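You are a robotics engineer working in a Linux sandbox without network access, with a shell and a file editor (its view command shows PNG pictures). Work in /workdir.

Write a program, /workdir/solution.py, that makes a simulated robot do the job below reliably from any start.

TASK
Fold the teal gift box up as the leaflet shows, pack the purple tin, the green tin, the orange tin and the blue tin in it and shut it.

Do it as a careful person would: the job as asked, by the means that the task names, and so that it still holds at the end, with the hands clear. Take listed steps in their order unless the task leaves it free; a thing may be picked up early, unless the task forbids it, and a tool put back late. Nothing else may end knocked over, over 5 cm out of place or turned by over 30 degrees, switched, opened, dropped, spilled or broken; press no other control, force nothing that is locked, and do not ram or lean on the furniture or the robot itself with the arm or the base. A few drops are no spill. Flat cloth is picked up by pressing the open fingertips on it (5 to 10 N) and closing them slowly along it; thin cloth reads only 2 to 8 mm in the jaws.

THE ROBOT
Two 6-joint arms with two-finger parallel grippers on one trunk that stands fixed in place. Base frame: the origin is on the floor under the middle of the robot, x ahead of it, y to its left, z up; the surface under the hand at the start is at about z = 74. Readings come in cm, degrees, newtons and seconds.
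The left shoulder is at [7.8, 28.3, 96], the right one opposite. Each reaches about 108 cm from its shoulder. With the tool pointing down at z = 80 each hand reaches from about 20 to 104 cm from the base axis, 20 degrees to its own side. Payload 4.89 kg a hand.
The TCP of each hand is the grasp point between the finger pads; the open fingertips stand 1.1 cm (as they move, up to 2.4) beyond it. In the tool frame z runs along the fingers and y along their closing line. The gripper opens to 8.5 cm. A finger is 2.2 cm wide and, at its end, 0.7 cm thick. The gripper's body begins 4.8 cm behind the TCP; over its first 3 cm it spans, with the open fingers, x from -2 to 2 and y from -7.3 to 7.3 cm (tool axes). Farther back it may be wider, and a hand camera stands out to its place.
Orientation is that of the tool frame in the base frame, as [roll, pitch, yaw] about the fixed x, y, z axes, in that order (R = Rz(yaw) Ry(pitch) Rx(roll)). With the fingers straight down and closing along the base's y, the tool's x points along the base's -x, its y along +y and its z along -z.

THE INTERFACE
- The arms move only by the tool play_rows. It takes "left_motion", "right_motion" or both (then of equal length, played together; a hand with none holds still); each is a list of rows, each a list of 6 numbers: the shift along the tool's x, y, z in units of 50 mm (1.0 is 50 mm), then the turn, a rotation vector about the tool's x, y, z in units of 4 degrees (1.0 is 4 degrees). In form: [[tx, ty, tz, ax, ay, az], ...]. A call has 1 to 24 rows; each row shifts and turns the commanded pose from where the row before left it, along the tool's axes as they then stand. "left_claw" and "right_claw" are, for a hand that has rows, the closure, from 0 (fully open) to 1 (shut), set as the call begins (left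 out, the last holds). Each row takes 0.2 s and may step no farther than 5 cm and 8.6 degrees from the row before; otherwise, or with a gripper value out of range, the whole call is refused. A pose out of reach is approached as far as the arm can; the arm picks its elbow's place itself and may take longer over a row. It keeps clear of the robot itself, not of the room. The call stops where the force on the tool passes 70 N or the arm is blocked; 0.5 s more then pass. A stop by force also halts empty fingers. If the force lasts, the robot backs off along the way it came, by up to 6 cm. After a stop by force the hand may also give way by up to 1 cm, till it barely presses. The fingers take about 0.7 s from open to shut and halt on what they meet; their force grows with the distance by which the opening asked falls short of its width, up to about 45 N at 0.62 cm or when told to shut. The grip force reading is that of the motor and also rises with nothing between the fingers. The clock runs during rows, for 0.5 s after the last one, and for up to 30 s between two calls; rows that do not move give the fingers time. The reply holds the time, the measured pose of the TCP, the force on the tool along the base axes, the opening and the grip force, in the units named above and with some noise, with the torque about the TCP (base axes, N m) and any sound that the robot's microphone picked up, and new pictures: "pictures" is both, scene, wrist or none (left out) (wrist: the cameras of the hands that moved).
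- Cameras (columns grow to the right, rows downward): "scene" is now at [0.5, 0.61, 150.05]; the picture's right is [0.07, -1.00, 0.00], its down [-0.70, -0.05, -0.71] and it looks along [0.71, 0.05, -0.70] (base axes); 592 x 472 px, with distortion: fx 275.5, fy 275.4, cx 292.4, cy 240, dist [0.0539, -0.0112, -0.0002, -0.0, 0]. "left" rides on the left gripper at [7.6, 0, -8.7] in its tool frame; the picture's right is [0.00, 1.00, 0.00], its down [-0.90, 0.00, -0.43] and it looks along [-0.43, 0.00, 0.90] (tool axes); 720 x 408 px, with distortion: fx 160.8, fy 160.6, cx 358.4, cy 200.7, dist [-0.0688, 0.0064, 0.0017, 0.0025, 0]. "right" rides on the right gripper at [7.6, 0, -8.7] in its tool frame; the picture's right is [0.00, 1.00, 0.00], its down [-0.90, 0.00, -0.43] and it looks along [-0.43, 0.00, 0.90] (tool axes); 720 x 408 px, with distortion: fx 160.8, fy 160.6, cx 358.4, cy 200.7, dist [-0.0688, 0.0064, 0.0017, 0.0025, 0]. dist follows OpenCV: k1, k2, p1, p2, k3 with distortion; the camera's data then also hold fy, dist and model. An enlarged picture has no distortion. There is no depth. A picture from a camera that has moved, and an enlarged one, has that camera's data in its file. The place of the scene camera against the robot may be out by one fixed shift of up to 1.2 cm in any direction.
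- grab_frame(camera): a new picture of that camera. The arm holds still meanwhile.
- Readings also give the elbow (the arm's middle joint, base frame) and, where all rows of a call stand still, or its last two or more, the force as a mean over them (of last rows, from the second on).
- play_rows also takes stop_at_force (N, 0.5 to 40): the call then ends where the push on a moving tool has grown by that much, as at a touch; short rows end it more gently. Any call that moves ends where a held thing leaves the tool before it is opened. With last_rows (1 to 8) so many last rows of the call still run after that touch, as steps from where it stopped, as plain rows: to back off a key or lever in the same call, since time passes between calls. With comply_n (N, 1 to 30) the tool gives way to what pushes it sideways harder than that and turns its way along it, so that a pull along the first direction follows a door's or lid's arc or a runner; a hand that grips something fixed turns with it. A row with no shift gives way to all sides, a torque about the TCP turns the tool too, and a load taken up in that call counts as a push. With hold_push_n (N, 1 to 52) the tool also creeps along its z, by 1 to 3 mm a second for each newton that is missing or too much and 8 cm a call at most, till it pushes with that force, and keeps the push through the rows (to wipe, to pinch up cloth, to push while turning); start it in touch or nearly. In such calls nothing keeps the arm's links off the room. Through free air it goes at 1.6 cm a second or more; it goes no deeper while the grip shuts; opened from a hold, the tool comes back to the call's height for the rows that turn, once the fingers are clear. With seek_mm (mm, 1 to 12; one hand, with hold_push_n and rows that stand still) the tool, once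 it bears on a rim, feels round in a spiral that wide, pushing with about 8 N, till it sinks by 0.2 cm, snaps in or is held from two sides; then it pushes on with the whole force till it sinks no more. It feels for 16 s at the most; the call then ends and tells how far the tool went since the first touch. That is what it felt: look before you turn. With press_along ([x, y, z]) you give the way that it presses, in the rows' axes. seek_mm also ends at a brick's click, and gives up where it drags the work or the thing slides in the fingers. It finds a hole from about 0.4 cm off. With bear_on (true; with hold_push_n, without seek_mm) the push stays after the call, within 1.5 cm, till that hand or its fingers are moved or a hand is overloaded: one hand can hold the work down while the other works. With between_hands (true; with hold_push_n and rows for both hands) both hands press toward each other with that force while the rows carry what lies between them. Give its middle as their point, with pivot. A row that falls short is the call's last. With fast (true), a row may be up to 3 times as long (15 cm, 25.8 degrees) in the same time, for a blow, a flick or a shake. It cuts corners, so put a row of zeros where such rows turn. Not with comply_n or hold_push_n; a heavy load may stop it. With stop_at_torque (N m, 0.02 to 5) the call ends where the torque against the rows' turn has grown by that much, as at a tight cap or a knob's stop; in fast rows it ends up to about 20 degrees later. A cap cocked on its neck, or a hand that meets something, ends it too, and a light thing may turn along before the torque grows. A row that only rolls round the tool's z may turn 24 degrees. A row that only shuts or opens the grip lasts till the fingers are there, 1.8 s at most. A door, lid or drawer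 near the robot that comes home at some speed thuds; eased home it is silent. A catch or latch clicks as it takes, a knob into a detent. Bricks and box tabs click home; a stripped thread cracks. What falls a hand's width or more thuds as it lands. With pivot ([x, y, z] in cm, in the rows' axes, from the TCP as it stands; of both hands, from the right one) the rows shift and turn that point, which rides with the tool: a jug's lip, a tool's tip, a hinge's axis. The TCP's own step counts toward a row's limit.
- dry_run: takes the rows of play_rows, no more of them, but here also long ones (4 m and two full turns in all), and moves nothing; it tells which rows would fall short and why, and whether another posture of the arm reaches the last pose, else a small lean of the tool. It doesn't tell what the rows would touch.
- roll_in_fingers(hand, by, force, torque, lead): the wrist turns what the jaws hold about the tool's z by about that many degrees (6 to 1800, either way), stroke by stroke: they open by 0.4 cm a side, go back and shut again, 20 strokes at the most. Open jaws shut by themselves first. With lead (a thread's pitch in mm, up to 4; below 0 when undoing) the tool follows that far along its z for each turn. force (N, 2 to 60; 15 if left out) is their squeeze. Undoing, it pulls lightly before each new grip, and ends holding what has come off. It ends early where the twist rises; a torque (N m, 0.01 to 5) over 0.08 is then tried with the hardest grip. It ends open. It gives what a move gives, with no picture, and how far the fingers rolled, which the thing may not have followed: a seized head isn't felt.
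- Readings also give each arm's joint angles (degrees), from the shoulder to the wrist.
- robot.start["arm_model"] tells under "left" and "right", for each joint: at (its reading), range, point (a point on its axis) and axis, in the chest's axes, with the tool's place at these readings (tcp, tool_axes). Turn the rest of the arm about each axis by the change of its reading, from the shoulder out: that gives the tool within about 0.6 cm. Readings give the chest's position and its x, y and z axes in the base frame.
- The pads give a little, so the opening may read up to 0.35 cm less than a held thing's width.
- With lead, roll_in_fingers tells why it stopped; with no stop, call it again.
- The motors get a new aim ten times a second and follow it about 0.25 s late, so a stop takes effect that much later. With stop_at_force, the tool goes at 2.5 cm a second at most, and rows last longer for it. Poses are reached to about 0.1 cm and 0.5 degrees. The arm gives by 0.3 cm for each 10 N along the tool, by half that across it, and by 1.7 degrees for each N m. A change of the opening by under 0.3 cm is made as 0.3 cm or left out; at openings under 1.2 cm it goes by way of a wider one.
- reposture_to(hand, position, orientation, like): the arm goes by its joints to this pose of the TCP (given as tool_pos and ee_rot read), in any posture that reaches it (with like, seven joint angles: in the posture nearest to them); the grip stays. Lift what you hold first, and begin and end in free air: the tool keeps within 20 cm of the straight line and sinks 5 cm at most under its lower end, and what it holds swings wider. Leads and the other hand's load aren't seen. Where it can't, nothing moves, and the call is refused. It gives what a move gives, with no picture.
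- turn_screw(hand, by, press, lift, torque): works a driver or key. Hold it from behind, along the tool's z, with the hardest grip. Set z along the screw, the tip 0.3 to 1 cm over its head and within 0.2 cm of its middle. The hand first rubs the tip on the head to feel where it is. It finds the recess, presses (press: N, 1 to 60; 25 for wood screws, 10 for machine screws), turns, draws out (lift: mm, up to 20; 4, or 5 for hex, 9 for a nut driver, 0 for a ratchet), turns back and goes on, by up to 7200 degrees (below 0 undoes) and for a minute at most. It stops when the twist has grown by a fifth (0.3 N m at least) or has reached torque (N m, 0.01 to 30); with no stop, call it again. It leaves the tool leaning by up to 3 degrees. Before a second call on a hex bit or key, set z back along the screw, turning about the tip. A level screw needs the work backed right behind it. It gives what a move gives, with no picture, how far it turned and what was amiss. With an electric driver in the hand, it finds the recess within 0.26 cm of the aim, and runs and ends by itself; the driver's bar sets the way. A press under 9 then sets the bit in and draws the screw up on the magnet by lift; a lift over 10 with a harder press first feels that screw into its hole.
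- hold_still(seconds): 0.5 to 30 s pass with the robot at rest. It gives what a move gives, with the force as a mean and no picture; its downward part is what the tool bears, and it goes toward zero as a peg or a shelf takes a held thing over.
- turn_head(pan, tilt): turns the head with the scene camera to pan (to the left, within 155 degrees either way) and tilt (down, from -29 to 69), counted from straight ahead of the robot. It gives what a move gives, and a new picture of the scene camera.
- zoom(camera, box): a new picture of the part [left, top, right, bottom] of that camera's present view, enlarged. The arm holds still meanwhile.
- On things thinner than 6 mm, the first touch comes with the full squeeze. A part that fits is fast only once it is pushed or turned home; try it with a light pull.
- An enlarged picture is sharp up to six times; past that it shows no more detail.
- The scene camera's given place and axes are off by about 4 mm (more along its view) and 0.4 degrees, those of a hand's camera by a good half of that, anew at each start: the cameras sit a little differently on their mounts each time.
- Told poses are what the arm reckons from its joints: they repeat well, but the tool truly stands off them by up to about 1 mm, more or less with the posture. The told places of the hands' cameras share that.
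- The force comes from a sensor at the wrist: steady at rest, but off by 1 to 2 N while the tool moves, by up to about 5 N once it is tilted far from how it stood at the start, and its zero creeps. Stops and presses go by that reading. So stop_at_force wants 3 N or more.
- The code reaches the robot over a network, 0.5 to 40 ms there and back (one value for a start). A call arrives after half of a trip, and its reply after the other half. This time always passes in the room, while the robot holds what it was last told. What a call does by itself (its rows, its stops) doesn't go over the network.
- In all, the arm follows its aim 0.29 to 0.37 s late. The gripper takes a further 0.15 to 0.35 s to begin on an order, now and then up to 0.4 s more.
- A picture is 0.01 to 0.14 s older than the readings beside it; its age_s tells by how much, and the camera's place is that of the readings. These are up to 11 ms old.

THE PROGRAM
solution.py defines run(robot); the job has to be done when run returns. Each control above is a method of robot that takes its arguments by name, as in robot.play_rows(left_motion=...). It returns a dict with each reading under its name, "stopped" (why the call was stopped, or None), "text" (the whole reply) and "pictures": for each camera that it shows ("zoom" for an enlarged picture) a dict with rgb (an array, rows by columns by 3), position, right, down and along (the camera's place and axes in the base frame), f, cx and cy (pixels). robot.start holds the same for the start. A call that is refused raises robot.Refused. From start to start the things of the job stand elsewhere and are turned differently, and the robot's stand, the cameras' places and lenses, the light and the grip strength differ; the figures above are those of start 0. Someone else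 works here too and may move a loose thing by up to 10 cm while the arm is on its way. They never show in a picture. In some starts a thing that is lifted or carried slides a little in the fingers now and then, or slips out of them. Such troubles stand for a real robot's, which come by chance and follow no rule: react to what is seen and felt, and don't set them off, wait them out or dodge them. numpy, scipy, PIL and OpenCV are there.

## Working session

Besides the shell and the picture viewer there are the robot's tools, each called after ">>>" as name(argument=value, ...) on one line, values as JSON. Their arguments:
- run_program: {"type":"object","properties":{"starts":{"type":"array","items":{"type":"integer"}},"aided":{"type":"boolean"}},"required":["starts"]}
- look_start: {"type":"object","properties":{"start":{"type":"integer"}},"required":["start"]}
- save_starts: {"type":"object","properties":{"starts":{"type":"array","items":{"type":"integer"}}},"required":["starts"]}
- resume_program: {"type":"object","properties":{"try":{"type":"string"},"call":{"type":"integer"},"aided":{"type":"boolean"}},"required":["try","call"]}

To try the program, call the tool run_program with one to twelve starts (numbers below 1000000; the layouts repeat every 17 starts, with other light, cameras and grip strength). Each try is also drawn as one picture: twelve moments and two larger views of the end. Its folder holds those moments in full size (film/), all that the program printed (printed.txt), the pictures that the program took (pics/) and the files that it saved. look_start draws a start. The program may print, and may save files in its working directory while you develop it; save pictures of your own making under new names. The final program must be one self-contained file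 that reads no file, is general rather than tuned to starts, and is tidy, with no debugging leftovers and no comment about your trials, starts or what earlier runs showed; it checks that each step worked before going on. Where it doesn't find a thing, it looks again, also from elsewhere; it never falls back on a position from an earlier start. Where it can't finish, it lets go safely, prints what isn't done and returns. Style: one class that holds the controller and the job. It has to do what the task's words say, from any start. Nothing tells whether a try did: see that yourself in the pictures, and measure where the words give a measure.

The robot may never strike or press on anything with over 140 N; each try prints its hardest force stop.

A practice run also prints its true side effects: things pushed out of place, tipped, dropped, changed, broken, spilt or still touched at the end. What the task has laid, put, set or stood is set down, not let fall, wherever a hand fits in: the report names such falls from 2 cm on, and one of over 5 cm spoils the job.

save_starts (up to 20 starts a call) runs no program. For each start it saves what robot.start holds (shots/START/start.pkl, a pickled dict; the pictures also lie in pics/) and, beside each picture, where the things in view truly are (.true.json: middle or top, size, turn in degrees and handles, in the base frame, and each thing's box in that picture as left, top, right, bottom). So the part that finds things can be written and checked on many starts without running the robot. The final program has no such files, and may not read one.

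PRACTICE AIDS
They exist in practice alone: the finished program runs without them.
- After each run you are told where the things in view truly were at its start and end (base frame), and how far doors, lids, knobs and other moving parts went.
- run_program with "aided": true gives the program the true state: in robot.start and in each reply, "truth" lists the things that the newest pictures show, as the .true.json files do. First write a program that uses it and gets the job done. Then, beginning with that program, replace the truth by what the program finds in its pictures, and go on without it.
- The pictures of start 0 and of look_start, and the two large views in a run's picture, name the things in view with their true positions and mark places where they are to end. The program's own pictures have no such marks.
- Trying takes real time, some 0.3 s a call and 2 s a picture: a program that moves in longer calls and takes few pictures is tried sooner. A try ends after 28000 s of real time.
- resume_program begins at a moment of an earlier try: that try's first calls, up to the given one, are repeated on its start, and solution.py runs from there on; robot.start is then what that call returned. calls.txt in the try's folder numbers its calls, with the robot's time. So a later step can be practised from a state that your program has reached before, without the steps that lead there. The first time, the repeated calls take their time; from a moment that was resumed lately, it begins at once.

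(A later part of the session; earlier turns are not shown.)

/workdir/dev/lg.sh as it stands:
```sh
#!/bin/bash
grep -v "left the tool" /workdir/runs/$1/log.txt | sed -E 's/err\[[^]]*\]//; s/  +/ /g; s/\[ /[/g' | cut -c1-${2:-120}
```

```bash
cd /workdir; for r in runs/146_*; do echo == $r; dev/lg.sh $(basename $r) 130 | sed -n '/<< fold_back_ears/,$p' | grep -v scores; done
```

```text
== runs/146_start27
[139 309s] << fold_back_ears True
[146 322s] look [71.51 -6.90 90.83] s0.89 
[151 334s] crack felt 0.09 F [-0.04 12.41 7.61]
[158 348s] look [71.53 -6.92 90.74] s0.88 fl29/30
[165 360s] look [71.58 -6.90 90.72] s0.90 
[166 364s] l tip [-0.06 31.44 3.46] F [2.17 -2.13 1.20] w7.48 fBe85 fl30
[167 365s] l tip [0.03 28.55 3.49] F [2.28 -1.93 1.10] w7.48 
[169 372s] l tip [0.15 3.68 25.17] F [2.78 -1.43 1.57] w7.48 nBe89 fl33 BW84
[172 379s] look [71.68 -6.94 90.66] s0.88 BW34/34
[172 379s] << fold_back_wall
[178 392s] look [71.77 -6.81 90.84] s0.87 BW0/28
[179 392s] look [71.77 -6.80 90.83] s0.87 BW0/28
[184 406s] crack felt -0.15 F [12.41 -0.49 5.01]
[188 422s] held 8 F [3.30 0.68 3.91] nBe86 fW163 fl30 BW28
[192 427s] look [71.79 -6.79 90.86] s0.88 fW99/97 BW0/28
[198 442s] crack felt -0.17 F [-17.97 1.47 7.07]
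[202 458s] held 8 F [-2.17 -0.01 4.76] nW165 fW97
[206 464s] look [71.89 -6.80 90.61] s0.87 nW98/98 BW0/28
[213 480s] look [71.90 -6.83 90.58] s0.88 fl51/50 BW0/28
[219 490s] look [71.87 -6.89 90.43] s0.90 
[220 490s] look [71.87 -6.89 90.43] s0.90 BW25/26
[220 490s] << crease_lid
[220 490s] end nS89 fS89 nFe90 fFe90 FW89 WT90 IW89 nBe86 fBe85 nW98 fW97 fl50 BW26
== runs/146_start33
[229 441s] << fold_back_ears True
[236 454s] look [64.98 7.01 225.60] s0.88 
[241 466s] crack felt -0.16 F [2.19 14.87 5.15]
[248 481s] look [65.16 7.16 225.70] s0.88 fl29/28
[255 494s] look [65.18 7.18 225.68] s0.90 
[256 497s] r tip [-0.05 31.50 3.44] F [-0.71 -0.15 0.00] w7.52 fBe87 fl28
[257 498s] r tip [-0.03 28.59 3.47] F [-0.77 -0.50 -1.00] w7.52 
[259 506s] r tip [0.02 3.59 25.04] F [-1.51 0.49 -0.70] w7.52 fBe89 fl32 BW84
[262 513s] look [65.33 7.19 225.87] s0.87 BW34/34
[262 513s] << fold_back_wall
[269 526s] look [65.27 7.07 225.67] s0.88 BW0/28
[270 526s] look [65.25 7.07 225.71] s0.88 BW0/28
[276 542s] crack felt -0.29 F [15.40 1.24 5.59]
[280 558s] held 8 F [1.43 0.12 3.96] fBe87 fW161 fl28 BW28
[284 564s] look [65.31 7.10 225.67] s0.87 fW97/96 BW0/28
[289 578s] crack felt -0.02 F [-14.99 1.25 4.57]
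[293 594s] held 8 F [0.87 0.06 5.12] nW160 fW96
[297 600s] look [65.42 7.11 226.00] s0.86 nW95/95 BW0/28
[304 616s] look [65.46 7.12 226.01] s0.87 fl48/48 BW0/28
[310 627s] look [65.50 7.21 225.97] s0.84 
[311 627s] look [65.50 7.21 226.00] s0.83 BW28/27
[311 627s] << crease_lid
[311 627s] end nS89 fS89 nFe90 fFe90 FW89 WT91 IW88 nBe84 fBe87 nW95 fW96 fl48 BW27
```

```bash
cd /workdir; ls dev dev/old; wc -l dev/p*.py
```

```text
dev:
base.py
c1.py
c2.py
dbg.py
e1.py
e2.py
e3.py
e4.py
ed.py
ends.py
f1.py
f2.py
flat.pkl
flat2.pkl
fstat.py
g1.py
kin.py
lg.sh
lib.py
lk.py
ll.sh
looks.py
m.py
mk.sh
moves.py
old
p1.py
p2.py
p3.py
p4.py
p5.py
probe.py
probe2.py
r.py
rcorner.py
rdrop.py
rfront.py
rfull.py
seed.py
st.py
st2.py
state.py
state27.py
t1.py
t10.py
t11.py
t12.py
t13.py
t2.py
t3.py
t321.py
t4.py
t5.py
t6.py
t7.py
t8.py
t9.py
tflat.py
tflat2.py
v.sh
w.sh
x1.py
x2.py

dev/old:
debug_last.py
final_v1.py
final_v2.py
final_v3.py
final_v4.py
p4_exp123.py
v1
v2
v3
v4
v5
v6
v7
  527 dev/p1.py
  322 dev/p2.py
  282 dev/p3.py
  408 dev/p4.py
    4 dev/p5.py
   14 dev/probe.py
   14 dev/probe2.py
 1571 total
```

```bash
cd /workdir/dev; cat p1.py
```

```text
"""Fold a mailer-style gift box from its flat blank, pack four tins in it and shut it.

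Lengths are in cm, angles in degrees, forces in N. The box frame has its origin on the table
under the middle of the box's floor, y toward the lid, x across and away from the robot, z up.
"""
import re
from contextlib import suppress

import cv2
import numpy as np
from scipy.optimize import least_squares
from scipy.spatial.transform import Rotation

HANDS = ('left', 'right')
X, Y, UP = np.eye(3)
FULL_OPENING, PAD_HALF_WIDTH, PAD_THICKNESS = 8.53, 1.1, 0.7
ARM_STIFFNESS, EASY_REACH = 21.0, 88.0
ARM_LENGTH, WRIST_OFFSET, WRIST_LENGTH, HAND_LENGTH = 81.7, 13.3, 10.0, 26.6
SHOULDERS = {'left': np.array([6.0, 42.0, 96.0]), 'right': np.array([6.0, -42.0, 96.0])}
# Balls (x, y, z from the fingertips in tool axes, radius) that hold a hand opened for a tin.
HAND_SHAPE = [(0, side * y, z, radius) for side in (-1, 1)
              for y, z, radius in ((3.6, -0.5, 1.2), (3.8, -2.5, 1.2), (4.2, -4.5, 1.4), (5.3, -8, 2.2))]
HAND_SHAPE += [(0, 0, -14, 5), (7.6, 0, -11.5, 3.5)]

CARD, WALL_HEIGHT = 0.27, 4.62
WORK_DEPTH = 14.7
TIN_RADIUS, TIN_HEIGHT, LABEL_RADIUS = 2.3, 2.2, 1.75
# How high over a thing the fingertips pass, so that even a tin that has slid to their very ends clears it.
HEADROOM = 2.8
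PACKING_LEAN, MOST_LEAN = 15, 40
TIN_HUES = {'purple': 280, 'green': 115, 'orange': 27, 'blue': 218}
SLOTS = [(x, y) for x in (-3.2, 3.2) for y in (-3.0, 3.4)]
NEAR, FAR = -1, 1
SIDE_NAMES = {NEAR: 'near', FAR: 'far'}


def blank_panels():
    """name -> (parent, point on the hinge, way out from the hinge, outline) in the flat blank.

    The floor and the back wall have no parent: either can rise from the table about the crease between them.
    """
    def across(y0, half0, y1, half1):
        return [(-half0, y0), (half0, y0), (half1, y1), (-half1, y1)]

    panels = {
        'floor': (None, (0, 8.65), (0, -1), across(-8.65, 8.1, 8.65, 8.1)),
        'front wall': ('floor', (0, -8.65), (0, -1), across(-8.65, 8.3, -13.0, 8.3)),
        'wall top': ('front wall', (0, -13.0), (0, -1), across(-13.0, 7.9, -13.6, 7.9)),
        'inner wall': ('wall top', (0, -13.6), (0, -1), across(-13.6, 7.9, -17.8, 7.6)),
        'back wall': (None, (0, 8.65), (0, 1), across(8.65, 8.2, 13.0, 8.2)),
        'lid': ('back wall', (0, 13.0), (0, 1), across(13.0, 7.75, 29.25, 7.75)),
        'flap': ('lid', (0, 29.25), (0, 1), across(29.25, 7.2, 32.65, 6.1)),
    }
    outlines = {
        'side': [(8.1, -8.4), (12.45, -8.4), (12.45, 8.4), (8.1, 8.4)],
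        'front ear': [(8.45, -8.4), (8.45, -13.9), (11.3, -13.9), (12.3, -11.95), (12.3, -8.4)],
        'back ear': [(8.45, 8.4), (12.3, 8.4), (12.3, 11.35), (11.2, 13.3), (8.45, 13.3)],
        'wing': [(7.75, 13.45), (9.2, 14.2), (10.3, 15.55), (11.2, 17.35), (11.2, 27.1), (7.75, 28.5)],
    }
    for s, word in SIDE_NAMES.items():
        for part, parent, hinge, out in (('side', 'floor', (8.1 * s, 0), (s, 0)),
                                         ('front ear', f'{word} side', (0, -8.4), (0, -1)),
                                         ('back ear', f'{word} side', (0, 8.4), (0, 1)),
                                         ('wing', 'lid', (7.75 * s, 0), (s, 0))):
            panels[f'{word} {part}'] = (parent, hinge, out, [(s * x, y) for x, y in outlines[part]])
    return panels


def outline_samples(name, spacing=0.5):
    """Points along a panel's outline, their outward normals, and whether each lies on a cut edge."""
    corners = np.array(PANELS[name][3], float)
    hinges = [p[1:3] for key, p in PANELS.items() if name in (key, p[0])]
    points, normals, cut = [], [], []
    for a, b in zip(corners, np.roll(corners, -1, axis=0)):
        length = np.linalg.norm(b - a)
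        normal = np.array([b[1] - a[1], a[0] - b[0]]) / length
        normal *= np.sign(normal @ (a - corners.mean(axis=0)))
        creased = any(abs((a - at) @ out) + abs((b - at) @ out) < 0.01 for at, out in hinges)
        count = max(1, int(length / spacing))
        for share in (np.arange(count) + 0.5) / count:
            points.append([*(a + share * (b - a)), 0])
            normals.append([*normal, 0])
            cut.append(not creased)
    return np.array(points), np.array(normals), np.array(cut)


PANELS = blank_panels()
SAMPLES = {name: outline_samples(name) for name in PANELS}


def sin(degrees):
    return np.sin(np.radians(degrees))


def cos(degrees):
    return np.cos(np.radians(degrees))


def unit(vectors):
    return np.asarray(vectors, float) / np.linalg.norm(vectors, axis=-1, keepdims=True)


def level(heading):
    """The level direction that many degrees left of straight ahead."""
    return np.array([cos(heading), sin(heading), 0.0])


def heading_of(vector):
    return float(np.degrees(np.arctan2(vector[1], vector[0])))


def wrap(degrees):
    return (degrees + 180) % 360 - 180


def turned(vector):
    """The matrix of a rotation vector in degrees."""
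    return cv2.Rodrigues(np.radians(np.asarray(vector, float)))[0]


def tool_axes(along, camera_side):
    """The tool's axes for fingers that point `along`, with the hand camera toward `camera_side`."""
    z = unit(along)
    x = unit(camera_side - z * (z @ camera_side))
    return np.column_stack([x, np.cross(z, x), z])


def leaning(toward, degrees):
    """The way that the fingers point when the wrist leans from upright toward a level direction."""
    return -UP * cos(degrees) - np.asarray(toward) * sin(degrees)


def in_steps(start, goals, step, turn):
    """Fill in a list of {hand: pose} so that no step is longer, or turns more, than given."""
    filled = []
    for goal in goals:
        spins = {hand: Rotation.from_matrix(axes @ start[hand][1].T).as_rotvec(degrees=True)
                 for hand, (_, axes) in goal.items()}
        count = max(max(np.linalg.norm(position - start[hand][0]) / step, np.linalg.norm(spins[hand]) / turn)
                    for hand, (position, _) in goal.items())
        count = max(1, int(np.ceil(count - 1e-6)))
        for share in np.arange(1, count + 1) / count:
            filled.append({hand: (start[hand][0] + share * (position - start[hand][0]),
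                                  turned(share * spins[hand]) @ start[hand][1])
                           for hand, (position, _) in goal.items()})
        start = goal
    return filled


def as_rows(poses):
    """The rows of play_rows that lead from each pose of the TCP to the next."""
    return [[*(axes.T @ (next_position - position) / 5).tolist(),
             *(Rotation.from_matrix(axes.T @ next_axes).as_rotvec(degrees=True) / 4).tolist()]
            for (position, axes), (next_position, next_axes) in zip(poses, poses[1:])]


def stretch(hand, point):
    """The level distance from a hand's shoulder to a point."""
    return np.linalg.norm((point - SHOULDERS[hand])[:2])


def within_reach(hand, tip, axes):
    """A pose of the fingertips, with the wrist leaned toward the shoulder if the arm is else too short for it."""
    for _ in range(15):
        wrist = tip - HAND_LENGTH * axes[:, 2] - SHOULDERS[hand]
        away = level(heading_of(wrist))
        ahead, up = WRIST_LENGTH * unit([axes[:, 2] @ away, axes[2, 2]])
        out = np.sqrt(max((wrist @ away) ** 2 - WRIST_OFFSET ** 2, 0))
        if np.hypot(out + up, wrist[2] - ahead) < ARM_LENGTH - 0.4:
            break
        axes = turned(np.cross(away, UP)) @ axes
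    return tip, axes


def hand_for(point):
    return 'left' if point[1] > 0 else 'right'


def sides_toward(hand, point):
    """The sides on which the camera of a hand at a point can stand, and the merit of each."""
    return [(level(heading_of(SHOULDERS[hand] - point) + turn), -abs(turn) / 100) for turn in range(-90, 91, 15)]


def finger_reach(opening):
    """How far the fingertips stand beyond the TCP."""
    return float(np.interp(opening, [0, 2.12, 4.23, 6.44, 8.53], [2.36, 2.38, 2.19, 1.77, 1.1]))


def place_panels(pose, folds, table, mirror):
    """name -> (matrix, offset) that take a panel's points in the flat blank to the base frame."""
    lid_way = level(pose[2])
    axes = np.column_stack([mirror * np.cross(lid_way, UP), lid_way, UP])
    flat, placed = (axes, np.array([pose[0], pose[1], table + CARD / 2])), {}
    for name, (parent, hinge, out, _) in PANELS.items():
        matrix, offset = placed.get(parent, flat)
        fold = turned(np.array([out[1], -out[0], 0]) * folds[name])
        hinge = np.array([*hinge, 0])
        placed[name] = (matrix @ fold, offset + matrix @ (hinge - fold @ hinge))
    return placed


def blank_clearance(pose, point):
    """How far a point lies outside the flat blank."""
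    flat = np.array([(point[:2] - pose[:2]) @ level(pose[2] + way)[:2] for way in (-90, 0)] + [0])
    return min(((flat - points) * normals).sum(axis=1).max() for points, normals, _ in SAMPLES.values())


def slope(out, angle):
    """For a panel raised by an angle: the way from its hinge to its edge, and the way that its back faces."""
    return out * cos(angle) + UP * sin(angle), out * sin(angle) - UP * cos(angle)


def beside(hinge, out, angle, length, overlap=1.2):
    """Where shut, upright fingertips stand to hold a panel at an angle with their narrow side."""
    along, behind = slope(out, angle)
    touch = along * length - UP * overlap if angle <= 90 else along * (length - overlap)
    return hinge + touch + behind * CARD / 2 + out * PAD_HALF_WIDTH


def on_tin(place, axes):
    """Where the fingertips stand to grip a tin at a place."""
    return place + 1.3 * UP + 0.7 * axes[:, 2]


def remounted(view, fix):
    """A picture whose camera is shifted by fix[:3] and turned by fix[3:], along its own axes."""
    return {**view, 'position': view['position'] + fix[:3] @ view['axes'], 'axes': turned(fix[3:]) @ view['axes']}


def project(view, points):
    """The pixels at which a picture shows points of the base frame."""
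    seen = (np.asarray(points, float) - view['position']) @ view['axes'].T
    depth = np.maximum(seen[..., 2], 0.2 * np.linalg.norm(seen, axis=-1))
    x, y = seen[..., 0] / depth, seen[..., 1] / depth
    k1, k2, p1, p2, k3 = view.get('dist', (0, 0, 0, 0, 0))
    r2 = x * x + y * y
    gain = 1 + r2 * (k1 + r2 * (k2 + r2 * k3))
    u = x * gain + 2 * p1 * x * y + p2 * (r2 + 2 * x * x)
    v = y * gain + 2 * p2 * x * y + p1 * (r2 + 2 * y * y)
    return np.stack([view['cx'] + view['f'] * u, view['cy'] + view.get('fy', view['f']) * v], axis=-1)


def sample(image, pixels):
    pixels = pixels.astype(np.float32)
    return cv2.remap(image, pixels[..., 0], pixels[..., 1], cv2.INTER_LINEAR, borderValue=0)


def plane_grid(middle, half, height, cell):
    """Base-frame points of a level grid; rows go along x and columns along y."""
    steps = np.arange(-half, half + cell / 2, cell)
    x, y = np.meshgrid(middle[0] + steps, middle[1] + steps, indexing='ij')
    return np.stack([x, y, np.full_like(x, height)], axis=-1)


def teal_and_light(rgb):
    """How far green exceeds red (made up for where it is overexposed), and the brightness."""
    red, green = rgb[..., 0].astype(np.float32), rgb[..., 1].astype(np.float32)
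    green = np.where((green > 249) & (red < 228), np.maximum(green, 1.55 * red), green)
    return green - red, green + red + 20


def teal_mask(rgb):
    teal, light = teal_and_light(rgb)
    return (teal > 0.13 * light) & (rgb[..., 2] > 0.7 * rgb[..., 1]) & (rgb[..., 2] < 1.2 * rgb[..., 1])


def covered(placed, eye, points, but, ahead_only):
    """Which sight lines from the eye to the points meet a panel (ahead of the point, if so asked)."""
    hit = np.zeros(len(points), bool)
    for name, (matrix, offset) in placed.items():
        start, rays = (eye - offset) @ matrix, (points - eye) @ matrix
        share = -start[2] / np.where(abs(rays[:, 2]) < 1e-9, 1e-9, rays[:, 2])
        edge, normals, _ = SAMPLES[name]
        beyond = ((start + share[:, None] * rays) @ normals.T - (edge * normals).sum(axis=1)).max(axis=1)
        inside = (beyond < 0.08) & (but != name)
        hit |= inside & (share < 1) if ahead_only else inside
    return hit


def expected_edges(view, placed):
    """The outline points at which a picture should pass from teal to something else."""
    eye = view['position']
    names, flat, rims, insides, outsides, tan = [], [], [], [], [], []
    for name, (matrix, offset) in placed.items():
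        points, normals, cut = SAMPLES[name]
        facing = (eye - offset) @ matrix[:, 2]
        face = points + [0, 0, np.sign(facing) * CARD / 2]
        rim, outward = face @ matrix.T + offset, normals @ matrix.T
        to_eye = (eye - rim) / np.linalg.norm(eye - rim, axis=1)[:, None]
        slant = abs(to_eye @ matrix[:, 2])
        keep = slant > 0.2
        names += [name] * keep.sum()
        flat.append(face[keep])
        rims.append(rim[keep])
        insides.append((rim - 0.4 * outward)[keep])
        outsides.append((rim + 0.45 * outward)[keep])
        tan.append((cut & ((outward * to_eye).sum(axis=1) > 0.45) & (outward[:, 2] > 0.3))[keep])
    names = np.array(names)
    flat, rims, insides, outsides, tan = map(np.concatenate, (flat, rims, insides, outsides, tan))
    keep = ~covered(placed, eye, insides, names, True) & ~covered(placed, eye, outsides, names, True)
    keep &= tan | ~covered(placed, eye, outsides, names, False)
    pixels = project(view, rims)
    keep &= (pixels > 4).all(axis=1) & (pixels < np.array(view['rgb'].shape[1::-1]) - 5).all(axis=1)
    names, flat, rims, outsides, pixels, tan = (part[keep] for part in (names, flat, rims, outsides, pixels, tan))
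    faces = np.array([placed[name][0][:, 2] for name in names]).reshape(-1, 3)
    along = project(view, rims + np.cross(faces, outsides - rims)) - pixels
    normals = along[:, ::-1] * [1, -1] / np.linalg.norm(along, axis=1)[:, None]
    room = ((project(view, outsides) - pixels) * normals).sum(axis=1)
    return {'names': names, 'flat': flat, 'rims': rims, 'tan': tan, 'pixels': pixels,
            'normals': normals * np.sign(room)[:, None], 'size': np.linalg.norm(rims - eye, axis=1) / view['f']}


def find_edges(view, edges, reach):
    """For each expected edge, how many pixels out the teal really ends (NaN: not within reach)."""
    if not len(edges['names']):
        return np.zeros(0)
    limit = np.maximum(reach / edges['size'], 1.5)[:, None]
    steps = np.arange(-int(limit.max()) - 4, int(limit.max()) + 5)
    strips = sample(view['rgb'], edges['pixels'][:, None] + edges['normals'][:, None] * steps[:, None])
    teal, light = teal_and_light(strips)
    fall = teal[:, 1:-3] - teal[:, 3:-1]
    steps = steps[2:-2]
    purity = teal / light
    ends = (purity[:, :-4] > 0.13) & (np.minimum(purity[:, 3:-1], purity[:, 4:]) < 0.6 * purity[:, :-4])
    score = ends * fall / light[:, :-4]
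    peak = (fall >= np.roll(fall, 1, axis=1)) & (fall > np.roll(fall, -1, axis=1)) & (abs(steps) <= limit)
    best = (score * peak * (1 - 0.5 * abs(steps) / limit)).argmax(axis=1).clip(1, len(steps) - 2)
    rows = np.arange(len(best))
    before, at, after = (fall[rows, best + k] for k in (-1, 0, 1))
    shift = np.clip(0.5 * (after - before) / np.maximum(2 * at - before - after, 1e-6), -0.5, 0.5)
    return np.where((score * peak)[rows, best] > 0.06, steps[best] + shift, np.nan)


def fit_edges(scenes, spread, reaches=(1.0, 0.6, 0.35, 0.35)):
    """The change of some unknowns that best lays the box's outline on the pictures.

    scenes(change) gives a list of (picture, placed panels); spread is the likely size of each change.
    """
    spread = np.asarray(spread, float)
    change = np.zeros(len(spread))
    for reach in reaches:
        matches = []
        for view, placed in scenes(change):
            edges = expected_edges(view, placed)
            out = find_edges(view, edges, reach)
            edges['pixels'] = edges['pixels'] + edges['normals'] * out[:, None]
            matches.append({key: value[np.isfinite(out)] for key, value in edges.items()})

        def misfit(trial):
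            errors = [trial / spread * 0.15]
            for (view, placed), match in zip(scenes(trial), matches):
                points = np.zeros_like(match['flat'])
                for name, (matrix, offset) in placed.items():
                    own = match['names'] == name
                    points[own] = match['flat'][own] @ matrix.T + offset
                off = ((project(view, points) - match['pixels']) * match['normals']).sum(axis=1)
                errors.append(off * match['size'])
            return np.concatenate(errors)

        change = least_squares(misfit, change, loss='cauchy', f_scale=reach / 3, x_scale=spread,
                               max_nfev=8).x
    return change


def count_edges(view, placed, reach=0.22):
    """How many of the expected edges a picture shows, and how many it lacks though no arm can hide them."""
    edges = expected_edges(view, placed)
    if not len(edges['names']):
        return 0, 0
    out = find_edges(view, edges, reach)
    beyond = edges['pixels'] + edges['normals'] * (np.nan_to_num(out) + 0.4 / edges['size'])[:, None]
    found = np.isfinite(out) & (edges['tan'] | ~teal_mask(sample(view['rgb'], beyond[None])[0]))
    rays = edges['rims'] - view['position']
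    rays /= np.linalg.norm(rays, axis=1)[:, None]
    lacking = ~found
    for middle, radius in view.get('arms', ()):
        lacking &= np.linalg.norm(np.cross(rays, middle - view['position']), axis=1) > radius
    return found.sum(), lacking.sum()


def edge_support(view, placed):
    found, lacking = count_edges(view, placed)
    return found / (found + lacking + 25)


def match_silhouette(view, folds, table, mirror, middle, half, headings):
    """The rough pose [x, y, heading] at which the box best covers the teal in a picture."""
    cell, size = 0.5, 42
    grid = plane_grid(middle, half + size, table + CARD, cell)
    teal = sample(teal_mask(view['rgb']).astype(np.float32), project(view, grid))
    eye, span = view['position'], int(2 * size / cell) + 1
    best = (-np.inf, None)
    for heading in headings:
        shape = np.zeros((span, span), np.uint8)
        for name, (matrix, offset) in place_panels([*middle[:2], heading], folds, table, mirror).items():
            corners = np.pad(np.array(PANELS[name][3]), ((0, 0), (0, 1))) @ matrix.T + offset
            shadow = eye + (corners - eye) * ((table + CARD - eye[2]) / (corners[:, 2] - eye[2]))[:, None]
            cells = (shadow[:, :2] - middle[:2] + size) / cell
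            cv2.fillPoly(shape, [np.round(cells[:, ::-1] * 16).astype(np.int32)], 1, shift=4)
        template = 3.0 * shape - 2.0 * cv2.dilate(shape, np.ones((9, 9), np.uint8))
        scores = cv2.matchTemplate(teal, template.astype(np.float32), cv2.TM_CCORR) / shape.sum()
        row, column = np.unravel_index(scores.argmax(), scores.shape)
        if scores.max() > best[0]:
            best = (scores.max(), [middle[0] - half + row * cell, middle[1] - half + column * cell, heading])
    return np.array(best[1]), best[0]


def find_table_edge(view, middle, table):
    """The table's front edge near a point on it: (level direction onto the table, offset along it)."""
    light = np.log(view['rgb'].astype(np.float32).mean(axis=2) + 10)
    teal = cv2.dilate(teal_mask(view['rgb']).astype(np.float32), np.ones((3, 3)))
    backs, runs = np.arange(7, 36, 0.2), np.arange(-44, 44.1, 1.0)

    def contrast(heading):
        points = (np.array([*middle[:2], table]) - backs[:, None, None] * level(heading)
                  + runs[None, :, None] * level(heading + 90))
        pixels = project(view, points)
        seen, hidden = sample(light, pixels), sample(teal, pixels) > 0
        steps = np.clip(seen[:-8] - seen[8:], -0.3, 0.8) * ~(hidden[:-8] | hidden[8:])
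        scores = steps.mean(axis=1)
        top = max(0, scores.argmax() - 4)
        weights = np.maximum(scores[top:top + 9] - 0.7 * scores.max(), 0) + 1e-9
        return scores.max(), heading, np.average(backs[4:-4][top:top + 9], weights=weights)

    rough = max(contrast(heading) for heading in np.arange(-66, 67, 1.5))[1]
    score, heading, back = max(contrast(rough + more) for more in np.arange(-1.5, 1.6, 0.25))
    if score < 0.1:
        return None
    return level(heading), level(heading)[:2] @ middle[:2] - back


def colour_mask(rgb, colour):
    hue, saturation, value = np.moveaxis(cv2.cvtColor(rgb.astype(np.float32) / 255, cv2.COLOR_RGB2HSV), -1, 0)
    width, least = {'orange': (15, 0.58), 'blue': (20, 0.38)}.get(colour, (32, 0.27))
    return ((abs(wrap(hue - TIN_HUES[colour])) < width) & (saturation > least) & (value > 0.08)).astype(np.float32)


def find_tin(view, colour, ground, middle, half):
    """Where a tin stands at height `ground`, within `half` of a point: (place, how well it matches)."""
    top, eye, cell = ground + TIN_HEIGHT, view['position'], 0.125
    mask = colour_mask(view['rgb'], colour)
    grid = plane_grid(middle, half, top, 0.4)
    amount = cv2.blur(sample(mask, project(view, grid)), (11, 11))
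    best = (None, 0.0)
    for _ in range(4):
        if amount.max() < 0.06:
            break
        spot = grid[np.unravel_index(amount.argmax(), amount.shape)]
        amount[np.linalg.norm(grid - spot, axis=-1) < 4.5] = 0
        pixels = project(view, plane_grid(spot, 11, top, cell))
        coloured, grey = sample(mask, pixels), sample(view['rgb'], pixels).min(axis=2).astype(np.float32)
        around = np.median(grey)
        white = np.clip((grey - around) / max(grey.max() - around, 20), 0, 1)
        offsets = plane_grid((0, 0), 6, 0, cell)[..., :2]
        foot = (eye - spot)[:2] * TIN_HEIGHT / (eye[2] - ground)
        from_top = np.linalg.norm(offsets, axis=-1)
        from_body = np.min([np.linalg.norm(offsets - foot * s, axis=-1) for s in np.linspace(0, 1, 7)], axis=0)
        label, body = from_top < 1.5, (from_body < TIN_RADIUS) & (from_top > 1.9)
        outside = (from_body > TIN_RADIUS + 0.1) & (from_body < TIN_RADIUS + 1.0)

        def mean(image, part):
            return cv2.matchTemplate(image, (part / part.sum()).astype(np.float32), cv2.TM_CCORR)

        scores = (mean(np.maximum(coloured, white * 0.5), body) + 0.5 * mean(white - coloured, label)
                  - mean(coloured + 0.5 * white, outside)) / 1.5
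        scores *= np.minimum(1, mean(coloured, body) / 0.25)
        if scores.max() > best[1]:
            row, column = np.unravel_index(scores.argmax(), scores.shape)
            best = (np.array([spot[0] - 5 + row * cell, spot[1] - 5 + column * cell, ground]), float(scores.max()))
    return best


def match_tins(view, image, middles, faces, margin):
    """How well tins, given by their middles and the ways that their labels face, match a picture."""
    sight = unit(middles - view['position'])
    facing = -(sight * faces).sum(axis=1, keepdims=True)
    wide = unit(np.cross(faces, sight))
    tall, deep = np.cross(sight, wide), np.cross(wide, faces) * np.sign(facing)
    end = faces * TIN_HEIGHT / 2
    rims = [(wide * side * TIN_RADIUS + end * up, wide * side) for side in (-1, 1) for up in (-0.55, 0, 0.55)]
    labels = []
    for angle in np.arange(9, 360, 18):
        radial = wide * cos(angle) + deep * sin(angle)
        out = unit(wide * cos(angle) * abs(facing) + tall * sin(angle))
        rims.append((radial * TIN_RADIUS + end * np.sign(sin(angle)), out))
        labels.append((radial * LABEL_RADIUS + end * np.sign(facing), radial))
    points, ways = np.array(rims + labels).transpose(1, 2, 0, 3)
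    inside, outside = (sample(image, project(view, middles[:, None] + points + ways * by)) for by in (-margin, margin))
    contrast = np.minimum(np.linalg.norm((inside - outside)[..., :3], axis=-1) / 0.5, 1)
    rim = (contrast + 0.5 * inside[..., 3] - 2 * outside[..., 3])[:, :len(rims)].mean(axis=1)
    label = np.where(facing > 0, 0.5 * contrast - inside[..., 3], inside[..., 3] - 0.5)[:, len(rims):].mean(axis=1)
    return rim + 0.5 * label * abs(facing[:, 0]) ** 0.5


def fit_tin(views, colour, near):
    """A tin near a point of the table, however it lies: its middle, its label's way, and how well it matches."""
    images = [np.dstack([np.log(view['rgb'] + np.float32(25)), colour_mask(view['rgb'], colour)]) for view in views]
    grid = np.concatenate([plane_grid(near, 11, near[2] + up, 0.5) for up in np.arange(1, 12, 0.5)])
    amount = 1
    for view, image in zip(views, images):
        blur = 1.2 * view['f'] / np.linalg.norm(near - view['position'])
        amount = amount * sample(cv2.GaussianBlur(image[..., 3], (0, 0), blur), project(view, grid))
    random, count = np.random.default_rng(0), 8000
    middles, faces = grid[np.unravel_index(amount.argmax(), amount.shape)][None], np.zeros((1, 3))
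    for spread, margin in ((1.1, 0.5), (0.4, 0.4), (0.25, 0.3), (0.15, 0.25), (0.08, 0.2), (0.04, 0.15)):
        parents = np.arange(count) % len(middles)
        middles = middles[parents] + random.normal(0, spread, (count, 3))
        faces = unit(faces[parents] + random.normal(0, 0.6 * spread, (count, 3)))
        lowest = middles[:, 2] - TIN_HEIGHT / 2 * abs(faces[:, 2]) - TIN_RADIUS * np.linalg.norm(faces[:, :2], axis=1)
        scores = np.mean([match_tins(*seen, middles, faces, margin) for seen in zip(views, images)], axis=0)
        scores -= 0.5 * np.maximum(near[2] - 0.5 - lowest, 0)
        best = np.argsort(-scores)[:count // 50]
        middles, faces = middles[best], faces[best]
    return middles[0], faces[0], scores.max()


def find_tops(view, grid):
    """The points of a grid over the teal tray at which the tops of tins lie."""
    rgb = sample(view['rgb'], project(view, grid))
    light = rgb.max(axis=2)
    tops = (~teal_mask(rgb) & (light > 0.9 * np.median(light))).astype(np.float32)
    amount = cv2.GaussianBlur(tops, (0, 0), 1.1 / np.linalg.norm(grid[0, 1] - grid[0, 0]))
    places = []
    while amount.max() > 0.5:
        places.append(grid[np.unravel_index(amount.argmax(), amount.shape)])
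        amount[np.linalg.norm(grid - places[-1], axis=-1) < 4] = 0
    return places
```

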